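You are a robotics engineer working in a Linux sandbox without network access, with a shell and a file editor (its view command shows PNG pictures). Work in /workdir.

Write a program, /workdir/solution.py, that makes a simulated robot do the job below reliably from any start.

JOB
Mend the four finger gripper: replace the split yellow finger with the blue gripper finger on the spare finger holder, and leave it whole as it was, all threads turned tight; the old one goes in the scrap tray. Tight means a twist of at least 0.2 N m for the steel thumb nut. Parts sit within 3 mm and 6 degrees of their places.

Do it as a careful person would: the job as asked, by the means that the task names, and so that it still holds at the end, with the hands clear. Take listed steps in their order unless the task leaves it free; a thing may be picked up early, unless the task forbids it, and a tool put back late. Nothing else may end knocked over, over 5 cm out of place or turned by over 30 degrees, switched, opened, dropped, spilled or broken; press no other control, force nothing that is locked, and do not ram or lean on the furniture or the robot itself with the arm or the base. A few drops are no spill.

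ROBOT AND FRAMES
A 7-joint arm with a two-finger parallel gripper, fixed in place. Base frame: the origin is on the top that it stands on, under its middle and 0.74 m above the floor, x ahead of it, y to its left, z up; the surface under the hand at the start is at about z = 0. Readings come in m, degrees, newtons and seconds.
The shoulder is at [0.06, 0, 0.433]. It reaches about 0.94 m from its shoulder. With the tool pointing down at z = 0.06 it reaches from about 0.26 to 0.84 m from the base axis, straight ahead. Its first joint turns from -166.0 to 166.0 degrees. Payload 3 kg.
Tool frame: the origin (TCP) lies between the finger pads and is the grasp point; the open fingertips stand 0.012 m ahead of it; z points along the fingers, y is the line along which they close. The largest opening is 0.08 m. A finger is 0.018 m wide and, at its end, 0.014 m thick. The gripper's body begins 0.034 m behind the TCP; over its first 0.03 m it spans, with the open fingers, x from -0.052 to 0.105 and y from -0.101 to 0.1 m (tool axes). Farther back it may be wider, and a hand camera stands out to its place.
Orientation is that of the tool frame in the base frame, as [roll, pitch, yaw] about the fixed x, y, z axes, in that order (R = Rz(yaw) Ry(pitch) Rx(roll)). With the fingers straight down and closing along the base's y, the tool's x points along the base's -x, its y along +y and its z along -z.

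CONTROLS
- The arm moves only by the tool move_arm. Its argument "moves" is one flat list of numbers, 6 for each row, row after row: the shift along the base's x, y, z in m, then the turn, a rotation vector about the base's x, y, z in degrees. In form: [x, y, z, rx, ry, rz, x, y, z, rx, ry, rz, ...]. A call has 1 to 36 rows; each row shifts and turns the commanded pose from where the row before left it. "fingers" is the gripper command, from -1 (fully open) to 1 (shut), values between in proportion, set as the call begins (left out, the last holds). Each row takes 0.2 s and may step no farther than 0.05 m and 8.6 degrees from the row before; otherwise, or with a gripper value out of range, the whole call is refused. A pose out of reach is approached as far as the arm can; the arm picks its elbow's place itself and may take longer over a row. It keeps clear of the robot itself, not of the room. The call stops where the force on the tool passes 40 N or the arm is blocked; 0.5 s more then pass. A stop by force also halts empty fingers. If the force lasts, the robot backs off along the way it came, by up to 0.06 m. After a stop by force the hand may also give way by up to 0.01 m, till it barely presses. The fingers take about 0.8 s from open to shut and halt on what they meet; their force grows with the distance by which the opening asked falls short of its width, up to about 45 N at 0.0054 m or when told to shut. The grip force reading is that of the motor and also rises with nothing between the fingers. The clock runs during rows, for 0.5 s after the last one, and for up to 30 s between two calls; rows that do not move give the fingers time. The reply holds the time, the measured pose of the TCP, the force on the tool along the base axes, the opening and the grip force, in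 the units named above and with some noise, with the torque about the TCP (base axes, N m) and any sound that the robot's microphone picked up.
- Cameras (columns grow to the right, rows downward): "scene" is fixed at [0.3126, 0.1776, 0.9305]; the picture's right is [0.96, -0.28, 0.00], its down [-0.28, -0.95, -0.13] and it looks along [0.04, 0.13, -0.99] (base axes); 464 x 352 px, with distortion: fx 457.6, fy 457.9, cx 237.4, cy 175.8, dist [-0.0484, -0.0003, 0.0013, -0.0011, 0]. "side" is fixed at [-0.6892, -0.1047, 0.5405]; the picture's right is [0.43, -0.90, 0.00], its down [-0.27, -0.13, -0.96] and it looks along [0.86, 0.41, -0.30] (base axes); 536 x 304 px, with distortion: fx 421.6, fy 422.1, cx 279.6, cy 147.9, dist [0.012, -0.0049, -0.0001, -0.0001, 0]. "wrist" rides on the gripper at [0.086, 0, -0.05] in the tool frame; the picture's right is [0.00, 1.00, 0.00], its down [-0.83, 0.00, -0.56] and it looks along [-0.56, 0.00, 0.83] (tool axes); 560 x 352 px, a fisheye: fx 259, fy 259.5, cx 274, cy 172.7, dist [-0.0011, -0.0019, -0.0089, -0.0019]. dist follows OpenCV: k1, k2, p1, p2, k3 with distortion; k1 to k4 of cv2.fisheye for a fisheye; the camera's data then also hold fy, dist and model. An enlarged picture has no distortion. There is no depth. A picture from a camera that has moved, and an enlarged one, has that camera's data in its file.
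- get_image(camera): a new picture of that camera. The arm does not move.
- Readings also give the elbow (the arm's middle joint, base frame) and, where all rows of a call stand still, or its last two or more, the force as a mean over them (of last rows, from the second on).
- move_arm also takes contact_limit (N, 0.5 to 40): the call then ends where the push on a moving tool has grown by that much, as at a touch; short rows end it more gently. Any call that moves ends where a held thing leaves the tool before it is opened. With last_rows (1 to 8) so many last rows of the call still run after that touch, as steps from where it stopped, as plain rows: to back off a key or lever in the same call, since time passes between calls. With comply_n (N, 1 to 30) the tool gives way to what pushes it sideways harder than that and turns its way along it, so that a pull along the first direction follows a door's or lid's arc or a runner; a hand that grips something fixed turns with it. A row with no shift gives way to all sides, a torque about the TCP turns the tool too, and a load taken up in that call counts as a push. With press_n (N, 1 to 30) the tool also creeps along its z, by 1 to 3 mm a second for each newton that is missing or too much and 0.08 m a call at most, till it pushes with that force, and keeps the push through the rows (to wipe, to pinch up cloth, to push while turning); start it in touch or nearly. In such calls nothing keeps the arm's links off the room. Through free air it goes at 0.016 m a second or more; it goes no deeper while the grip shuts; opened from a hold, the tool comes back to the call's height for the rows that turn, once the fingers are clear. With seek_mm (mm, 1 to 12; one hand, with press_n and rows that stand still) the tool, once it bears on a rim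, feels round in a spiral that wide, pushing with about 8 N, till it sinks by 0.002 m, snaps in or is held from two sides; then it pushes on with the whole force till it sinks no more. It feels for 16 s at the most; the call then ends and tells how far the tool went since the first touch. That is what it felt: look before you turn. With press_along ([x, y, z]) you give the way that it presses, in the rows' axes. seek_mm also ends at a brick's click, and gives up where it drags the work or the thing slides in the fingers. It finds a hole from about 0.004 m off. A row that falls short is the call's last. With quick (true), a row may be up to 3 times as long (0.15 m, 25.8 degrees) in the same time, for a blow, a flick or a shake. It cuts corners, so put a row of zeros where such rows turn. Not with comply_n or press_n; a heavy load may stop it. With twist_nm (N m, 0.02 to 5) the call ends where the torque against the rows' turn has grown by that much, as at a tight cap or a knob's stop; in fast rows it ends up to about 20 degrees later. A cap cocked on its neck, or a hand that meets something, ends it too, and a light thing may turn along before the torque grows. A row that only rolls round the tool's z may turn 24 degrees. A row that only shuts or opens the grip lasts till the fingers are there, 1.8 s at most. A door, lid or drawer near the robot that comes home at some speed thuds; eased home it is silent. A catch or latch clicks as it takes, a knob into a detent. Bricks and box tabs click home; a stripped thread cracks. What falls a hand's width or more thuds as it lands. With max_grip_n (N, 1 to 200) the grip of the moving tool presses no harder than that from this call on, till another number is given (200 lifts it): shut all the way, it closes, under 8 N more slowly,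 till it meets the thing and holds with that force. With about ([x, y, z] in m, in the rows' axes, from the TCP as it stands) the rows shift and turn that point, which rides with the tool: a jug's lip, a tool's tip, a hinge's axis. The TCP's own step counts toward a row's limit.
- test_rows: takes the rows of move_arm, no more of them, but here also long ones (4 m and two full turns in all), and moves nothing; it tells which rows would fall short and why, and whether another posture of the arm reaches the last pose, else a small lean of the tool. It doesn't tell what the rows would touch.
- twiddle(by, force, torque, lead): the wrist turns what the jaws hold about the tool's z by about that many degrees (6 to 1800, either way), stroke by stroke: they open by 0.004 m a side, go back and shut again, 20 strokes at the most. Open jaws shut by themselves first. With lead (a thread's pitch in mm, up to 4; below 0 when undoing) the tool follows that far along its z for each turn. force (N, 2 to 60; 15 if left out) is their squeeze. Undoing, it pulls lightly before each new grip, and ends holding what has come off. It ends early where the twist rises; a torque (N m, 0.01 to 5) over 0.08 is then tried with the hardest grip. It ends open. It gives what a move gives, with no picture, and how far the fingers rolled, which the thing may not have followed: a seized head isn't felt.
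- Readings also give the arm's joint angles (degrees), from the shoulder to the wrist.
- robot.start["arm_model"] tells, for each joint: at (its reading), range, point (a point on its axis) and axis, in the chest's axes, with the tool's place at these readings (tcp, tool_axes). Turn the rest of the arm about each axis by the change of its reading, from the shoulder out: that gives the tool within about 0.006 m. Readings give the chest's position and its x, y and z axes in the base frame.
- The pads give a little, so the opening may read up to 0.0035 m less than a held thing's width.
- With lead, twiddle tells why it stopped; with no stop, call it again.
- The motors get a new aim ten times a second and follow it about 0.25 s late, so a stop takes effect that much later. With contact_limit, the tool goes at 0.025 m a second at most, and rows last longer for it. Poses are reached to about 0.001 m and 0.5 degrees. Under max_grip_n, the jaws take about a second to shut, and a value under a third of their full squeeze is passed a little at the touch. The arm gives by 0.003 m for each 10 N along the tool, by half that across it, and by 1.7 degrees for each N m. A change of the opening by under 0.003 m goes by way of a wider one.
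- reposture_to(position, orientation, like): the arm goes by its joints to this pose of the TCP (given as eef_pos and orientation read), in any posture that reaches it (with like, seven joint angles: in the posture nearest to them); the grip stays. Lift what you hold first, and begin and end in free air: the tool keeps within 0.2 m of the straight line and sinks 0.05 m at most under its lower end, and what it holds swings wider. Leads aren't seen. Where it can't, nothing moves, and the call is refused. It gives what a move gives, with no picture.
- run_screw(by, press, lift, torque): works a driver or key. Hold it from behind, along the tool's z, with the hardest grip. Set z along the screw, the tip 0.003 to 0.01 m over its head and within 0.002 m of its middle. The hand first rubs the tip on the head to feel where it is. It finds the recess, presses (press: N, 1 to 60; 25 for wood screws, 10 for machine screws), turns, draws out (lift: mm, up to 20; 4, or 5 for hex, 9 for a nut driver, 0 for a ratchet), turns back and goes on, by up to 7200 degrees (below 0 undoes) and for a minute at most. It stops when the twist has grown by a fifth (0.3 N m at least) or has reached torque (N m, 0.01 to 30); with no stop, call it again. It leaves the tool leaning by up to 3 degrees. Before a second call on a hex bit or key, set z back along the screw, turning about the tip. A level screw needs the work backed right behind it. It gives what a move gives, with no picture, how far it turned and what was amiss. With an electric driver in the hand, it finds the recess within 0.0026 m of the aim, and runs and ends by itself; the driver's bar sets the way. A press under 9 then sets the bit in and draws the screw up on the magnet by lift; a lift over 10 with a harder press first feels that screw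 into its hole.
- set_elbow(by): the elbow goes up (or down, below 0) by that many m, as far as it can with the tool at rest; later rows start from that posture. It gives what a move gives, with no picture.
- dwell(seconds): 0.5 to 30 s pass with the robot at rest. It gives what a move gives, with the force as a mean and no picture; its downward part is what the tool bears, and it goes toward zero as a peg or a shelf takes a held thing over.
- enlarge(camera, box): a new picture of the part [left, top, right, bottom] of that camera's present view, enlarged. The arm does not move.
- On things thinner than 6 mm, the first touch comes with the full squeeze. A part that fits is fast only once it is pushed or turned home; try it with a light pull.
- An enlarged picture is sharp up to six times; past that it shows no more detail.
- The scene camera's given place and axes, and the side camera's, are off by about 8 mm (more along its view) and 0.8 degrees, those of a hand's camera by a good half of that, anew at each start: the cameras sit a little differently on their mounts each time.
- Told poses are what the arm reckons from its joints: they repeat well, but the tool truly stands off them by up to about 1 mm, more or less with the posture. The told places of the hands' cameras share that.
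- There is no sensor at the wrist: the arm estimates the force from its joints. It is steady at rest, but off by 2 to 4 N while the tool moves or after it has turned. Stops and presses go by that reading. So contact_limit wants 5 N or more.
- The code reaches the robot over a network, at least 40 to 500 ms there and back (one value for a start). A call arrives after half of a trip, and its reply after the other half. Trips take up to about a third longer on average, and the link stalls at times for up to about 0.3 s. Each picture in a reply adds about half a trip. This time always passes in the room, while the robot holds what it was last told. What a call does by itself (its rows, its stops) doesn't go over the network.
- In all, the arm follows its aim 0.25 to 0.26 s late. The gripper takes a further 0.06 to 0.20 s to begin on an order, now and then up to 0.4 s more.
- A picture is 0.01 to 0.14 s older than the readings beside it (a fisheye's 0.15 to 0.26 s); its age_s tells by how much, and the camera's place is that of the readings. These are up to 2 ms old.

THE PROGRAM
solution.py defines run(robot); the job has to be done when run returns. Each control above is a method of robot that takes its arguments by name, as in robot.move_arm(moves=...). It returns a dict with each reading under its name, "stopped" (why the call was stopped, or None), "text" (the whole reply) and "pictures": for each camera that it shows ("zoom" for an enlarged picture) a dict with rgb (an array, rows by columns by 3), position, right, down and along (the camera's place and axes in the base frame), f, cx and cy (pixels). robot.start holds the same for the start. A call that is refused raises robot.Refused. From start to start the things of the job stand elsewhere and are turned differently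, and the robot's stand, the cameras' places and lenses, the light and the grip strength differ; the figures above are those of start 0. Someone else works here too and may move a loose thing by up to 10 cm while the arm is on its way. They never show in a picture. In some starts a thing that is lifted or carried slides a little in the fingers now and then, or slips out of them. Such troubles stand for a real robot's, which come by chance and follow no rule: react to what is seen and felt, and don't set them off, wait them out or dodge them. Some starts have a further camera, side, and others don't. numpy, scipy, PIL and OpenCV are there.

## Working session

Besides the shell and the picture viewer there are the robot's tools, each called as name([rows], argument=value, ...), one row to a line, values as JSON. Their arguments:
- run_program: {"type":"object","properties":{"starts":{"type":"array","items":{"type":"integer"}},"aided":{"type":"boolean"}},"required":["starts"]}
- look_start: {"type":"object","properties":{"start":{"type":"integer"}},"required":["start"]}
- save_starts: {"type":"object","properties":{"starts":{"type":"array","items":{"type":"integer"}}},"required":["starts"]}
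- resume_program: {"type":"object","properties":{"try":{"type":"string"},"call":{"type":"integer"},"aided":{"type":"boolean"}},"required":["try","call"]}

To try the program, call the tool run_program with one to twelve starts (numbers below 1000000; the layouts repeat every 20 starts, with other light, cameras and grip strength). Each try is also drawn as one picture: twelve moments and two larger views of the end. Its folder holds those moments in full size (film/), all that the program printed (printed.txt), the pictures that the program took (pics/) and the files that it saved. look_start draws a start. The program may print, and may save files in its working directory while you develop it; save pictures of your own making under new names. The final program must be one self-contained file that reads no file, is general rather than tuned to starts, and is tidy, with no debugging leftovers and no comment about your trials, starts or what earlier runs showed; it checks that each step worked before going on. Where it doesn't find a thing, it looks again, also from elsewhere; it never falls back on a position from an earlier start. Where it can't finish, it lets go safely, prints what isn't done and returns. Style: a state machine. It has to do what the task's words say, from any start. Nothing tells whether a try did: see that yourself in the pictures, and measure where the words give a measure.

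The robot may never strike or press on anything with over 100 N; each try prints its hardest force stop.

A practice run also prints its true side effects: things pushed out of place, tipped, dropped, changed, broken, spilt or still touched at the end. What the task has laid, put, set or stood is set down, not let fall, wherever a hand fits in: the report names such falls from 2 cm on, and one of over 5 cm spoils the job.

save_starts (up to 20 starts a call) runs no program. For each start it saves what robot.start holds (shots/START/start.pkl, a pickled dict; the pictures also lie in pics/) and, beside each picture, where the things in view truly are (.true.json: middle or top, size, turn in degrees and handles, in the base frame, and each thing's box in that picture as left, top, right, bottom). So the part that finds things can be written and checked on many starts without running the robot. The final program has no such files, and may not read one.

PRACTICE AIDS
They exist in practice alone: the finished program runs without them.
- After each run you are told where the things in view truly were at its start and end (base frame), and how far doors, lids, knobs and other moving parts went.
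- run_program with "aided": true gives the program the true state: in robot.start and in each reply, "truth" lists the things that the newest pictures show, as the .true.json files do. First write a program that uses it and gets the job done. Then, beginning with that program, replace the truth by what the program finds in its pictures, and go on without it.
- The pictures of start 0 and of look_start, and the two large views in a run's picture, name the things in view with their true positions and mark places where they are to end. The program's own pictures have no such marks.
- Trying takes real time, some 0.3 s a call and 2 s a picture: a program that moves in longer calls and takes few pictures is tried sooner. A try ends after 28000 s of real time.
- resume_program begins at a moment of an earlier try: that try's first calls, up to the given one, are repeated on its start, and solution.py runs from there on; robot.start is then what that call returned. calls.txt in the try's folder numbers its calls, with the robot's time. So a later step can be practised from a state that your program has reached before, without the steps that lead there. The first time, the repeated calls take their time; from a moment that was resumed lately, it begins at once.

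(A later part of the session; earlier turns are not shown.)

```bash
cd /workdir; wc -l src/*.py; cat src/55_arm.py src/60_pilot.py
```

```text
  118 src/10_geom.py
   71 src/20_kin.py
  161 src/30_shapes.py
  213 src/40_vision.py
  146 src/45_finding.py
   60 src/50_parts.py
  106 src/55_arm.py
  200 src/60_pilot.py
  218 src/65_eyes.py
  146 src/70_plans.py
  393 src/80_job.py
 1832 total


# ---------------------------------------------------------------- the robot

class Arm:
    """The robot's controls with its latest readings. `aim` is the pose that it was last told."""

    def __init__(self, robot):
        self.robot = robot
        self.note(robot.start)
        self.aim = self.tool
        self.wrist_picture = robot.start["pictures"]["wrist"]
        self.mount = inverse(self.tool) @ View(self.wrist_picture).frame
        self.steady = True

    def note(self, reply):
        self.tool = pose(reply["eef_pos"])
        self.tool[:3, :3] = Rotation.from_euler("xyz", reply["orientation"], degrees=True).as_matrix()
        self.joints, self.opening = np.array(reply["joint angles"], float), reply["opening"]
        self.force, self.torque = np.array(reply["wrist_force"]), np.array(reply["ft_torque"])
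        self.steady = False

    def move(self, *poses, stride=0.025, swing=8.51, wait=0, **options):
        """Goes through the poses after `wait` rows at rest. True if a limit among the options ended the move."""
        rows = [np.zeros(6)] * wait
        for step in along([self.aim, *poses], stride, swing):
            shift, turn = difference(self.aim, step)
            shift, turn = shift.round(4), turn.round(1)
            self.aim = pose(self.aim[:3, 3] + shift, turn) @ pose(-self.aim[:3, 3]) @ self.aim
            rows.append(np.r_[shift, turn])
        for first in range(0, len(rows), 36):
            reply = self.robot.move_arm(moves=np.ravel(rows[first:first + 36]).tolist(), **options)
            self.note(reply)
            if stop := reply["stopped"]:
                self.aim = self.tool
                if "left the tool" in stop:
                    raise Slipped("the part slipped out of the jaws")
                if "asked" not in stop:
                    raise Trouble(stop)
                return True
        return False

    def follow(self, way):
        """Goes along a way through free air."""
        self.aim = self.tool
        self.move(*way, way[-1])
        shift, turn = difference(self.tool, way[-1])
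        if np.linalg.norm(shift) > 0.006 or np.linalg.norm(turn) > 3:
            self.aim = self.tool
            raise Trouble("the arm fell short of its aim")

    def trim(self):
        """Takes half of the arm's present error off its next moves."""
        shift, turn = difference(self.aim, self.tool)
        self.aim = pose(self.aim[:3, 3] + shift / 2, turn / 2) @ pose(-self.aim[:3, 3]) @ self.aim

    def feel(self, z, stride, limit=6.0):
        """Goes straight up or down to height z. False if something stays in the way."""
        for _ in range(5):
            before = self.tool[2, 3]
            if not self.move(at_height(self.aim, z), stride=stride, contact_limit=limit):
                return abs(self.tool[2, 3] - z) < 0.0012
            if abs(self.tool[2, 3] - before) < 0.001:
                break
            stride = min(stride, 0.001)
        return False

    def spread(self, opening):
        self.move(wait=1, fingers=float(np.clip(1 - opening / 0.04, -1, 1)))

    def shut(self, squeeze):
        self.move(wait=1, fingers=1.0, max_grip_n=squeeze)
        self.move(wait=3)

    def reposture(self, goal, joints):
        orientation = Rotation.from_matrix(goal[:3, :3]).as_euler("xyz", degrees=True)
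        try:
            reply = self.robot.reposture_to(position=goal[:3, 3].tolist(), orientation=orientation.tolist(), like=joints.tolist())
        except self.robot.Refused:
            return False
        self.note(reply)
        self.aim = self.tool
        if reply["stopped"]:
            raise (Slipped if "left the tool" in reply["stopped"] else Trouble)(reply["stopped"])
        return True

    def look(self, points=None, margin=0.0):
        """The wrist camera's view; if points are given, enlarged to show just them and a margin."""
        if not self.steady:
            self.note(self.robot.dwell(seconds=0.5))
            self.steady = True
        frame, screens = self.tool @ self.mount, jaws(self.tool, self.opening)
        if points is not None:
            wide = View(self.wrist_picture, frame)
            pixels = wide.project(points)
            half = max(40, int(np.ptp(pixels, axis=0).max() / 2 + margin * wide.scale(points.mean(0))))
            if half < 150:
                middle = np.clip((pixels.min(0) + pixels.max(0)).astype(int) // 2, half, wide.size - half)
                reply = self.robot.enlarge(camera="wrist", box=np.r_[middle - half, middle + half].tolist())
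                return View(reply["pictures"]["zoom"], frame, screens)
        return View(self.robot.get_image(camera="wrist")["pictures"]["wrist"], frame, screens)

    def facing(self, point, yaw, lean, distance):
        """The tool's pose at which the wrist camera faces the point from this distance."""
        tool = hand_pose((0, 0, 0), yaw, lean)
        return pose(point - apply(tool @ self.mount, (0, 0, distance))) @ tool


# ---------------------------------------------------------------- finding ways

SHOULDER = np.array([0.06, 0.0])
POST = np.array([-0.17, 0.175])
HIGH = 0.34       # the hand is above everything on the bench
LOW = 0.115       # the hand and its load are above any loose part
DROOP = 0.25      # slope by which a held part may sag in the jaws
EASE = 6.0        # degrees that a joint keeps from its limits


def arc(start, goal, spin):
    """Poses from start to goal that go round the robot, turning by a further `spin` degrees."""
    ends = [complex(*(end[:2, 3] - SHOULDER)) for end in (start, goal)]
    shift, turn = difference(start, goal)
    count = int(max(np.linalg.norm(shift) / 0.018, np.linalg.norm(turn + spin * UP) / 6)) + 1
    steps = []
    for share in np.arange(count + 1) / count:
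        point = ends[0] * (ends[1] / ends[0]) ** share
        step = yawed(spin * share) @ pose(turn=turn * share) @ start
        step[:3, 3] = (*(SHOULDER + (point.real, point.imag)), start[2, 3] + shift[2] * share)
        steps.append(step)
    return steps


class Pilot:
    """Knows what stands on the bench, and takes the hand from place to place clear of it."""

    def __init__(self, arm, start):
        self.arm, self.model = arm, Kinematics(start)
        self.fixtures, self.parts = [(STAND, SAME)], []
        self.leaflet = None
        self.held, self.grasp = None, None      # the part in the jaws and its pose in the tool frame

    def things(self, *but):
        known = [part for part in self.parts if (part.mounted or not part.lost) and part is not self.held and part not in but]
        return self.fixtures + [(part.shape, part.place) for part in known]

    def missing(self):
        return [part for part in self.parts if part.lost and part is not self.held]

    def gap(self, points, *but):
        """Distance from the points to the nearest thing, up to 3 cm."""
        things = self.things(*but) + ([] if self.leaflet is None else [(LEAFLET, self.leaflet)])
        return min(shape.gap(apply(inverse(place), points)) for shape, place in things)

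    def hand(self, tool, opening):
        """Points on the palm and on the jaws."""
        return apply(tool, PALM.cloud(0.007)), np.vstack([apply(place, JAW.cloud(0.004)) for _, place in jaws(tool, opening)])

    def tightness(self, tool, opening, *but):
        """From 0 to 1, how tight the room is for the hand to come straight down to this pose; None if there is none."""
        palm, tips = self.hand(tool, opening)
        least = palm[:, 2].min()
        if tips[:, 2].min() < 0.0005:
            return None
        for rise in (0, 0.015, 0.03, 0.05, 0.07, 0.09, 0.12):
            least = min(least, self.gap(palm + rise * UP, *but))
            if least < 0.0015 or self.gap(tips + (rise + 0.002) * UP, *but) < 0.002:
                return None
        return max(0.0, 1 - least / 0.02) ** 2

    def is_free(self, tool, load, *but):
        """Whether the hand may pass here with its load, a part and its pose in the tool frame."""
        points = self.hand(tool, self.arm.opening + 0.02)
        if load:
            cloud = apply(tool @ load[1], load[0].shape.cloud(0.005))
            slope = 0.8 if load[0].lost else DROOP
            points += (cloud - slope * np.linalg.norm(cloud[:, :2] - tool[:2, 3], axis=1, keepdims=True) * UP,)
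            but += (load[0],)
        points = np.vstack(points)
        return points[:, 2].min() > (HIGH - 0.045 if self.leaflet is None else LOW) and self.gap(points, *but) > 0.011

    @property
    def load(self):
        return self.held and (self.held, self.grasp)

    def route(self, start, goal, load, spin=0):
        """The lowest free way: straight up or down, across, and straight to the goal."""
        for z in np.arange(min(start[2, 3], goal[2, 3]), HIGH + 0.1, 0.012):
            steps = arc(at_height(start, z), at_height(goal, z), spin)
            if all(self.is_free(step, load) for step in steps[len(steps) // 2:] + steps[:len(steps) // 2]):
                return [steps[0], *steps, steps[-1], goal]
        raise Trouble("there is no free way")

    def link_room(self, joints):
        """The room that elbow, forearm and wrist have, on the scale of EASE."""
        balls = self.model.links(joints)
        gaps = [balls[..., 2] - 0.03, np.linalg.norm(balls[..., :2] - POST, axis=2) - 0.025]
        if self.leaflet is not None:
            _, y, z = np.moveaxis(apply(inverse(self.leaflet), balls), -1, 0)
            gaps += [y + 0.19, 0.84 * y + 0.54 * z]
        for shape, place in self.things():
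            if shape in (FINGER, STAND):
                local = apply(inverse(place), balls)
                gaps.append(np.linalg.norm(local - np.clip(local, *shape.extent), axis=2))
        return 400 * (np.min(gaps, (0, 2)) - LINK)

    def ease(self, joints, poses):
        """For each posture, how well it keeps from limits, sudden swings and things while the tool follows the poses."""
        ease = np.full(len(joints), 99.0)
        for step in along(poses, 0.02, 6.5):
            if not (ease > 0).any():
                break
            moved, reached = self.model.solve(joints, step, 3)
            ease = np.minimum.reduce([ease, self.model.margin(moved), np.where(reached, 99, -99),
                                      25 - np.abs(moved - joints).max(1), self.link_room(moved)])
            joints = moved
        return ease

    def direct_way(self, goal, onward):
        """A way to the goal, from which the arm can go on through `onward`, without a change of posture."""
        tool, joints = self.arm.tool, self.arm.joints[None]
        turn, needed = difference(tool, goal)[1][2], np.clip(self.ease(joints, [tool, tool])[0] - 1, 0, EASE)
        for spin in (0, -360 * np.sign(turn))[:1 + (abs(turn) > 60)]:
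            way = self.route(tool, goal, self.load, spin)
            if self.ease(joints, [tool, *way, *onward])[0] > needed:
                return way
        return None

    def can_swing(self, start, end, sag=0.0):
        """Whether arm and hand stay free as the joints go straight from start to end, also if the hand sags."""
        line = np.linspace(start, end, int(np.abs(end - start).max() / 6) + 12)
        room, tools = self.link_room(line), self.model.forward(line[1:-1])[0]
        return room.min() > min(0, room[0] - 1) and all(self.is_free(raised(tool, -sag), self.load) for tool in tools)

    def risen(self, joints):
        """How far the hand can easily go straight up from this posture while it is among things, and the posture then."""
        tool, best = self.model.tool_at(joints), (0.0, joints)
        for rise in np.arange(0.01, min(0.055, HIGH - 0.1 - tool[2, 3]), 0.01):
            if self.ease(joints[None], [tool, raised(tool, rise)])[0] < EASE / 2:
                break
            best = rise, self.model.solve(joints[None], raised(tool, rise), 5)[0][0]
        return best

    def lifted(self, joints):
        """A posture near this one, and freely reached from it, that has the hand high up. None if there is none."""
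        here = self.model.tool_at(joints)[:3, 3]
        if here[2] > HIGH - 0.02:
            return joints
        tries = np.random.default_rng(0).normal(joints, (8, 25, 8, 15, 8, 20, 1), (3000, 7))
        tries = tries[(self.model.margin(tries) > EASE) & (self.link_room(tries) > EASE)]
        early, end = (self.model.forward(joints + share * (tries - joints))[0][:, :3, 3] - here for share in (0.3, 1.0))
        order = np.argsort(8 * np.linalg.norm(early[:, :2], axis=1) + np.linalg.norm(end, axis=1) + 0.001 * np.linalg.norm(tries - joints, axis=1))
        return next((high for high in tries[order][here[2] + end[order, 2] > HIGH - 0.015][:30] if self.can_swing(joints, high)), None)

    def postures_for(self, goal, onward):
        """Postures at the goal from which the arm can go on through `onward`, the best first."""
        postures = self.model.postures(goal)
        ease = self.ease(postures, [goal, goal, *onward])
        order = np.argsort(0.01 * np.abs(postures - self.arm.joints).max(1) + 0.05 * np.abs(postures[:, 2]) - np.minimum(ease, 18))
        return postures[order][ease[order] > EASE]

    def change_posture(self, goal, onward):
        """Goes to the goal by the joints, over two high postures, into one that suits `onward`. False if there is none."""
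        arm = self.arm
        for joints in self.postures_for(goal, onward)[:20]:
            if not self.is_free(arm.tool, self.load):
                arm.follow(self.route(arm.tool, arm.tool, self.load)[:1])
            (rise, start), (_, end) = self.risen(arm.joints), self.risen(joints)
            top, over = self.lifted(start), self.lifted(end)
            if top is not None and over is not None and self.can_swing(top, over, 0.04):
                arm.follow([raised(arm.tool, rise)])
                if all(np.abs(step - arm.joints).max() < 5 or arm.reposture(self.model.tool_at(step), step) for step in (top, over, end)):
                    arm.follow([at_height(goal, arm.tool[2, 3]), goal])
                    return True
        return False

    def go(self, choices):
        """Goes to the first of the choices (cost, goal, onward poses, ...) that the arm can manage, and returns that choice.

        A change of posture counts as a further cost.
        """
        tries = [(choice[0] + extra, extra, choice) for choice in choices for extra in (0.0, 1.2)]
        for _, reposture, choice in sorted(tries, key=HEAD):
            if reposture:
                if self.change_posture(*choice[1:3]):
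                    return choice
            elif way := self.direct_way(*choice[1:3]):
                self.arm.follow(way)
                return choice
        raise Trouble("the arm has no way to get there")

    def go_to_see(self, point, distance, leans, earlier=(), thing=None):
        """Takes the camera to where it has a clear view of the point, from another side than in the earlier views."""
        choices = []
        target = point + 0.012 * np.vstack([np.eye(3), -np.eye(3)[:2]])
        present = heading(self.arm.tool[:3, 0])
        for turn, lean in product((0, 35, -35, 70, -70, 105, -105, 140, -140, 180), leans):
            for further in np.arange(0, 0.3, 0.025):
                tool = self.arm.facing(point, present + turn, lean, distance + further)
                if self.is_free(tool, self.load):
                    view = View(self.arm.wrist_picture, tool @ self.arm.mount)
                    screens = self.things(thing) + ([(self.held.shape, tool @ self.grasp)] if self.held else [])
                    likeness = max([unit(point - view.eye) @ unit(point - other.eye) for other in earlier], default=0)
                    cost = 2 * view.hidden(target, screens, 0).mean() + 8 * max(0, likeness - 0.8) + abs(turn) / 200 + 5 * further
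                    choices.append((cost, tool, ()))
                    break
        self.go(choices)
```

```bash
cd /workdir; cat src/80_job.py
```

```text
# ---------------------------------------------------------------- the job

THREAD = 0.0075                     # length over which a nut runs on its stud
LEAD = 0.00125 * 2 * SWEEP / 360    # how far it runs in one stroke
STEP = 0.005                        # how far a part slides in its guides between two looks
NUDGES = [(0, 0), (0, 0.0008), (0, -0.0008), (0.0008, 0), (-0.0008, 0), (0, 0), *circle(0.0014, count=8), *circle(0.0023, count=12)]
TRIES = 20                          # searches for and grips on one part
TWIST = 0.45                        # N m; the reading is rough, so this is well over the 0.2 N m that are asked


class Job:
    """The state machine. Each state is a method that returns the next one."""

    def __init__(self, robot):
        self.arm = Arm(robot)
        self.pilot = Pilot(self.arm, robot.start)
        self.eyes = Eyes(self.arm, self.pilot)
        self.tray = Part("scrap tray", SCRAP_TRAY, lost=True)
        self.planner = Planner(self.pilot, self.eyes, self.tray)
        self.parts, self.views = [], []     # the gripper's parts in the order of assembly; wide views not yet out of date
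        self.scrap = self.due = self.part = self.width = self.target = None
        self.setbacks = 0
        self.shaken = self.inspected = False    # since the last inspection: something has fallen; nothing has been touched

    def run(self, state):
        while state:
            try:
                state = state()
            except (Trouble, self.arm.robot.Refused) as trouble:
                print(f"{state.__name__}: {trouble}")
                if isinstance(trouble, Slipped):
                    self.forget_held()
                    self.shaken = True
                self.setbacks += 1
                state = None if state == self.give_up else self.recover if self.setbacks < 25 else self.give_up

    def done(self, part):
        if part.lost or part is self.pilot.held:
            return False
        if part is self.scrap:
            inside = apply(inverse(self.tray.place) @ part.place, part.shape.vertices)
            return (np.abs(inside[:, :2]) < (0.074, 0.054)).all() and inside[:, 2].min() < 0.01
        return part.seated and (part.tight or part.kind is not THUMB_NUT)

    def blinded(self):
        """The plate, when it is held, covers the camera's view."""
        return self.pilot.held is not None and self.pilot.held.kind is RETAINER

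    def forget_held(self):
        if part := self.pilot.held:
            part.place, part.lost, self.pilot.held = self.arm.tool @ self.pilot.grasp, True, None

    def landings(self, part, tool, grasp, width):
        """Cost and pose of the places where the part could go next, and the state that puts it there."""
        if part is self.scrap:
            yield from ((cost, place, self.set_down) for cost, place in self.planner.in_tray(part, tool, grasp, width))
        elif part is self.due and not part.lost:
            yield from ((cost, place, self.insert) for cost, place in self.planner.on_seat(part, tool, grasp, width))
        yield from ((cost + 3, place, self.set_down) for cost, place in self.planner.on_table(part, tool, grasp, width))

    def headroom(self, part, place):
        """How far the part has to rise from this place to be free."""
        over_seat = apart(place, part.seat) < 0.015 and place[2, 3] > 0.05
        return max(0.015, part.seat[2, 3] + part.kind.entry + 0.012 - place[2, 3]) if over_seat else 0.015

    # States

    def survey(self):
        """Finds the gripper, the leaflet behind it and the bare table."""
        self.pilot.fixtures, self.pilot.parts, self.pilot.leaflet = [(STAND, SAME)], [], None
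        base, split, view = self.eyes.find_base()
        self.views = self.eyes.map_bench(base, view)
        near, far = sorted(STUDS, key=lambda stud: np.linalg.norm(apply(base, (*stud, 0))[:2] - SHOULDER))
        self.scrap = Part("split yellow finger", YELLOW_FINGER, 0, slot_pose(split))
        spare = Part("spare blue finger", BLUE_FINGER, 0, slot_pose(split), lost=True)
        parts = [self.scrap, spare, *(Part("blue finger", BLUE_FINGER, 0, slot_pose(slot)) for slot in SLOTS if slot != split),
                 Part("retainer plate", RETAINER, 1, pose((0, 0, PLATE_Z))),
                 Part("far spacer", RED_SPACER, 2, pose((*far, SPACER_Z))), Part("near spacer", RED_SPACER, 2, pose((*near, SPACER_Z))),
                 Part("near thumb nut", THUMB_NUT, 3, pose((*near, NUT_Z)), threaded=True),
                 Part("far thumb nut", THUMB_NUT, 3, pose((*far, NUT_Z)), threaded=True)]
        group = [(BODY, SAME)] + [(part.shape, part.seat) for part in parts if part is not spare]
        self.pilot.fixtures = [(STAND, SAME)] + [(shape, base @ place) for shape, place in group]
        self.eyes.calibrate(base, group)
        base = self.eyes.base
        for part in parts:
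            part.seat = base @ part.seat
            part.place = None if part.lost else part.seat.copy()
        self.pilot.fixtures = [(STAND, SAME), (BODY, base)] + [(STUD, base @ pose((*stud, 0))) for stud in STUDS]
        self.parts, self.pilot.parts = parts, [self.tray, *parts]
        return self.choose

    def choose(self):
        """Decides what comes next: the lowest part that is not in order, or first whatever holds it down."""
        if self.pilot.missing() and not self.blinded():
            return self.search
        self.views = []
        if self.planner.kept is None:
            self.planner.keep_room_for(next(part for part in self.parts if part.kind is RETAINER))
        self.due = next((part for part in self.parts if not self.done(part)), None)
        if self.pilot.held:
            return self.carry
        if self.shaken or self.due is None:
            return self.finish if self.inspected and not self.shaken else self.inspect
        self.inspected = False
        covered = self.due.mounted or self.due is not self.scrap
        self.part = next((part for part in self.parts[::-1] if covered and part.layer > self.due.layer and part.mounted), self.due)
        self.part.tries += 1
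        return self.reach if self.part.tries < TRIES else self.give_up

    def search(self):
        """Looks for a lost part, first where it was and then all round."""
        part = self.pilot.missing()[0]
        part.tries += 1
        centre = (self.eyes.base if part.place is None else part.place)[:3, 3]
        tour = [(centre, 0), (centre, 60), *((apply(self.eyes.base, (*offset, 0)), 0) for offset in circle(0.2, count=6))]
        tried = []
        for stop in [*self.views, *tour] if part.tries < TRIES else ():
            view = stop if isinstance(stop, View) else self.eyes.overview(*stop)
            points = ([part.shape.middle(part.seat)] if part.mounted else []) + self.eyes.sightings(view, part)[:3]
            for point in points:
                if sum(np.linalg.norm(point - other) < 0.02 for other in tried) < 2:
                    tried.append(point)
                    if self.eyes.examine(part, point):
                        return self.choose
        print(f"The {part.name} is nowhere to be found.")
        return self.give_up

    def reach(self):
        """Takes the open jaws round the part, by a grip from which it can also be put where it has to go."""
        part, planner, choices = self.part, self.planner, []
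        to_turn_over = tilt_of(part.place) > 30 and part is not self.scrap
        for cost, tool, width in islice(planner.grips(part, to_turn_over), 24 if to_turn_over else 5):
            grasp = inverse(tool) @ part.place
            lifted = planner.above(tool, (part, grasp), self.headroom(part, part.place))
            hover, here = planner.above(tool, None, 0.05), [*planner.sweep(part, tool), lifted]
            for rank, (extra, place, _) in enumerate(islice(self.landings(part, tool, grasp, width), 3)):
                put = place @ inverse(grasp)
                top = max(lifted[2, 3], planner.above(put, (part, grasp), self.headroom(part, place))[2, 3])
                there = [*arc(at_height(tool, top), at_height(put, top), 0), *planner.sweep(part, put)]
                choices.append((cost + extra, hover, here + there, grasp, width))
                if rank == 0:
                    choices.append((cost + extra + 1.5, hover, here, grasp, width))
        *_, grasp, self.width = self.pilot.go(choices)
        self.arm.spread(self.width + SLACK)
        if not self.eyes.watch(self.arm.look()):
            return self.choose
        for _ in range(1 if part.mounted else 2):       # a loose part may be moved until the last moment
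            if not self.eyes.confirm(part):
                return self.choose
            tool = self.gripping(part, grasp)
            self.arm.follow([at_height(tool, self.arm.tool[2, 3]), raised(tool, 0.032)])
        if not self.arm.feel(tool[2, 3], 0.003):
            part.lost = True
            raise Trouble(f"the jaws met something on their way round the {part.name}")
        if part.kind is THUMB_NUT and part.mounted and part is self.due and not part.tight:
            return self.tighten
        return self.loosen if part.threaded else self.lift

    def gripping(self, part, grasp):
        """The tool's pose for the grip on the part as it is now seen, with the jaws' closing line level."""
        tool, hover = part.place @ inverse(grasp), self.arm.aim
        turn = 0 if part.round and abs(part.place[2, 2]) > 0.8 else wrap(heading(tool[:3, 1]) - heading(hover[:3, 1]))
        return pose(tool[:3, 3] - hover[:3, 3]) @ spun(hover, turn)

    def stroke(self, middle, way, **limits):
        """Turns the nut by one stroke, anticlockwise for way 1. True if a limit ended the stroke."""
        self.arm.move(spun(middle, -way * SWEEP), wait=1, fingers=1 - (self.width + 0.009) / 0.04)
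        stopped = self.arm.move(spun(middle, way * SWEEP), wait=1, fingers=1.0, max_grip_n=self.part.kind.squeeze, **limits)
        if abs(self.arm.opening - self.width) > 0.004:
            self.part.lost = True
            raise Trouble(f"the {self.part.name} is not between the jaws")
        return stopped

    def cramped(self, middle):
        """Whether the arm's posture, which creeps from stroke to stroke, leaves too little room for another."""
        return self.pilot.ease(self.arm.joints[None], [self.arm.tool, *self.planner.sweep(self.part, middle)])[0] < 1

    def follows_pull(self):
        """Whether the gripped nut follows a light pull. If it doesn't, the hand lets up again."""
        start, z = self.arm.aim, self.arm.tool[2, 3]
        self.arm.move(raised(start, 0.0025), raised(start, 0.0025))
        if self.arm.tool[2, 3] - z > 0.0015:
            return True
        self.arm.move(start)
        return False

    def loosen(self):
        """Undoes a nut until it comes off the end of its stud."""
        nut, middle, start = self.part, self.arm.aim, self.part.place
        nut.tight, left = False, nut.seat[2, 3] + THREAD - start[2, 3]
        for rise in np.arange(1, 70) * LEAD:
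            self.stroke(raised(middle, min(rise, left)), 1)
            nut.place = raised(start, min(rise, left))
            if rise > left - 0.0005 and self.follows_pull():
                nut.threaded, nut.place = False, raised(start, self.arm.tool[2, 3] - middle[2, 3])
                return self.lift
            if self.cramped(middle):
                return self.release
        nut.lost = True
        raise Trouble(f"the {nut.name} does not come loose")

    def lift(self):
        """Grips the part and draws it straight up until it is free."""
        part, arm = self.part, self.arm
        arm.shut(part.kind.squeeze)
        if abs(arm.opening - self.width) > 0.004:
            part.lost = True
            raise Trouble(f"the {part.name} is not between the jaws")
        gripped, seated = arm.tool, part.seated
        self.pilot.held, self.pilot.grasp = part, inverse(gripped) @ part.place
        top = part.place[2, 3] + self.headroom(part, part.place)
        if part.kind is RETAINER and part.mounted:
            freed = self.slide(at_height(levelled(part.place), part.seat[2, 3]), top - part.seat[2, 3], 2 * STEP)
        else:
            freed = arm.feel(gripped[2, 3] + top - part.place[2, 3], 0.004, limit=10)
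        if not freed:
            arm.feel(gripped[2, 3], 0.002)
            part.threaded = part.kind is THUMB_NUT and part.mounted
            self.forget_held()
            raise Trouble(f"the {part.name} does not come free")
        if part.kind is RETAINER and seated:
            self.pilot.grasp = self.eyes.locate_in_hand(self.eyes.look_at_hand())
            offset = apply(gripped @ self.pilot.grasp @ inverse(part.seat), gripped[:3, 3]) - gripped[:3, 3]
            part.seat[:2, 3] += np.clip(offset[:2] / 2, -0.0007, 0.0007)
        return self.carry

    def carry(self):
        """Takes the held part over its next place, and checks that all is as expected there."""
        part, arm, pilot, choices = self.pilot.held, self.arm, self.pilot, []
        for cost, place, state in islice(self.landings(part, arm.tool, pilot.grasp, self.width), 12):
            put = place @ inverse(pilot.grasp)
            choices.append((cost, self.planner.above(put, pilot.load, self.headroom(part, place) + 0.005), self.planner.sweep(part, put), place, state))
        *_, self.target, state = pilot.go(choices)
        if abs(arm.opening - self.width) > 0.005:
            raise Slipped(f"the {part.name} is no longer between the jaws")
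        if state == self.set_down and not self.blinded():
            if not self.eyes.watch(arm.look()) or part is self.scrap and not self.eyes.confirm(self.tray):
                return self.choose
        return state

    def set_down(self):
        """Lowers the held part until the table or the tray takes it."""
        part, arm = self.pilot.held, self.arm
        if not part.lost:
            self.pilot.grasp = self.eyes.locate_in_hand(self.eyes.look_at_hand())
        put = self.target @ inverse(self.pilot.grasp)
        hovers = part is not self.scrap and (part.shape.bottom(self.target) > 0.001 or tilt_of(self.target) > 2)
        arm.follow([at_height(put, arm.tool[2, 3]), raised(put, 0.1 if part.lost else 0.03)])
        if arm.feel(put[2, 3] + 0.004, 0.003) and arm.feel(put[2, 3] - 0.006 * (not hovers), 0.001) and not hovers:
            raise Trouble(f"nothing takes the weight of the {part.name}")
        if arm.tool[2, 3] > put[2, 3] + (0.02 if part.lost else 0.005):
            self.eyes.map.block(part.shape.middle(self.target))
            raise Trouble(f"something is in the way of the {part.name}")
        part.place, part.lost = self.target, hovers or part.lost
        return self.release

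    def slide(self, line, end, step):
        """Moves the held part, kept level, up or down to the height `end` over the pose `line`. True if it gets there.

        Where the part catches, it backs off and tries again a little to the side. The plate turns in the jaws
        before a catch can be felt, so it is looked at after each step.
        """
        part, arm, pilot = self.pilot.held, self.arm, self.pilot
        way, nudges = np.sign(step), list(NUDGES)
        height, caught_at = self.extreme(line, 1), None
        while nudges and way * (end - height) > 0:
            put = line @ inverse(pilot.grasp)
            if way < 0 and self.planner.tightness(part, put, self.width, part) is None:
                return False
            put = pose(line[:3, :2] @ nudges[0]) @ put
            shift, turn = difference(arm.aim, raised(put, height))
            if np.linalg.norm(shift) > 0.0003 or np.linalg.norm(turn) > 0.15:
                arm.move(at_height(arm.aim, put[2, 3] + height), raised(put, height), contact_limit=15)
            free = arm.feel(put[2, 3] + height + step, abs(step) / 4 + 1e-6, 6 if way < 0 else 10)
            turned = part.kind is RETAINER and self.eyes.moved_in_hand()
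            if not turned and (free or way * (arm.tool[2, 3] - put[2, 3] - end) > 0):
                height += step
                if height > part.kind.entry + 0.001:
                    arm.trim()
                if caught_at is not None and way * (height - caught_at) > 0.003:
                    line, nudges, caught_at = pose(line[:3, :2] @ nudges[0]) @ line, list(NUDGES), None
            else:
                caught_at, nudges = self.extreme(line, -way), nudges[1:]
                height = caught_at - way * 0.002
        return bool(nudges)

    def extreme(self, line, way):
        """By how much the held part's highest (way 1) or lowest point is higher than at the pose `line`."""
        now, there = (way * apply(place, self.pilot.held.shape.vertices)[:, 2] for place in (self.arm.tool @ self.pilot.grasp, line))
        return way * (now.max() - there.max())

    def insert(self):
        """Lowers the held part to its seat, or a nut to the start of its thread."""
        part, arm = self.pilot.held, self.arm
        view = self.eyes.look_at_hand(part.seat)
        self.pilot.grasp = self.eyes.locate_in_hand(view)
        line = self.target if self.blinded() else pose(self.eyes.seat_offset(view)) @ self.target
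        put, rest = line @ inverse(self.pilot.grasp), THREAD * (part.kind is THUMB_NUT)
        arm.follow([at_height(put, arm.tool[2, 3]), raised(put, part.kind.entry + 0.012)])
        if not self.slide(line, rest + 0.0028, -STEP):
            raise Trouble(f"the {part.name} does not go in")
        arm.feel(arm.tool[2, 3] - 0.006, 0.001)
        if abs(self.extreme(self.target, -1) - rest) > 0.003:
            raise Trouble(f"the {part.name} does not come to rest on its seat")
        part.place = raised(self.target, rest)
        return self.tighten if part.kind is THUMB_NUT else self.release

    def tighten(self):
        """Runs a nut down its stud, and on until it has withstood the twist three times.

        Weak jaws slip on the nut before the full twist is reached, so less is asked with each further stroke.
        """
        nut, arm = self.part, self.arm
        middle, start, left, firm = arm.aim, nut.place, nut.place[2, 3] - nut.seat[2, 3], 0
        if self.pilot.held:
            arm.move(spun(middle, -SWEEP))
        self.pilot.held = None
        for count in range(1, int(left / LEAD) + 20):
            drop, beyond = min(count * LEAD, left), count - left / LEAD
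            twist = float(np.interp(beyond, (4, 12), (TWIST, 0.3)))
            firm += self.stroke(raised(middle, -drop), -1, twist_nm=twist, swing=4.3 if beyond > -2 else 8.51) and beyond > -4
            nut.threaded, nut.place = True, raised(start, -drop)
            if count == 3 and beyond < -8 and self.follows_pull():
                nut.threaded, self.pilot.held, self.pilot.grasp = False, nut, inverse(middle) @ start
                raise Trouble(f"the {nut.name} does not take to its thread")
            if firm == 3:
                nut.place, nut.tight = nut.seat.copy(), True
                return self.release
            if count > 3 and not firm and self.cramped(middle):
                return self.release
        nut.lost = True
        raise Trouble(f"the {nut.name} does not get tight")

    def release(self):
        """Lets go, rises and looks whether the part stands as it should."""
        part, arm = self.part, self.arm
        self.pilot.held = None
        arm.spread(self.width + SLACK)
        if not arm.feel(arm.tool[2, 3] + 0.03, 0.004, limit=8):
            raise Trouble("the hand is caught")
        arm.follow([self.planner.above(arm.tool, None, 0.03)])
        if not part.lost:
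            self.eyes.confirm(part)
        return self.choose

    def recover(self):
        """Backs straight out after a setback."""
        arm = self.arm
        if not self.pilot.held:
            arm.spread(max(arm.opening, (self.width or 0) + SLACK))
        arm.feel(max(arm.tool[2, 3] + 0.01, 0.21), 0.004, limit=12)
        return self.choose if self.parts else self.survey

    def inspect(self):
        """Looks over the gripper from two sides, and into the tray."""
        views = []
        for _ in range(2):
            self.pilot.go_to_see(apply(self.eyes.base, (0, 0, 0.1)), 0.22, (10, 30), views)
            views.append(self.arm.look())
            self.eyes.watch(views[-1])
        for part in self.parts:
            if part.mounted and not part.round:
                self.eyes.confirm(part, views)
        if self.due is None and not self.scrap.lost:
            self.pilot.go_to_see(self.scrap.shape.middle(self.scrap.place), 0.26, (10, 30), thing=self.scrap)
            self.eyes.confirm(self.tray)
            self.eyes.confirm(self.scrap)
        self.shaken, self.inspected = False, True
        return self.choose

    def finish(self):
        self.arm.follow([at_height(self.arm.tool, max(self.arm.tool[2, 3], 0.28))])
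        print("Done: the spare finger is in, both nuts are tight and the split finger is in the scrap tray.")

    def give_up(self):
        """Puts down what is held, clears the hand and tells what is left."""
        arm, left = self.arm, [part.name for part in self.parts if not self.done(part)]
        print("Not done:", ", ".join(left) if left else "the last inspection" if self.parts else "the whole job")
        self.due = None
        if self.pilot.held:
            with suppress(Trouble, arm.robot.Refused):
                self.carry()
            with suppress(Trouble):
                arm.feel(0.0, 0.002)
            arm.spread(self.width + SLACK)
        arm.feel(max(arm.tool[2, 3] + 0.01, 0.28), 0.004, limit=12)


def run(robot):
    job = Job(robot)
    job.run(job.survey)
```

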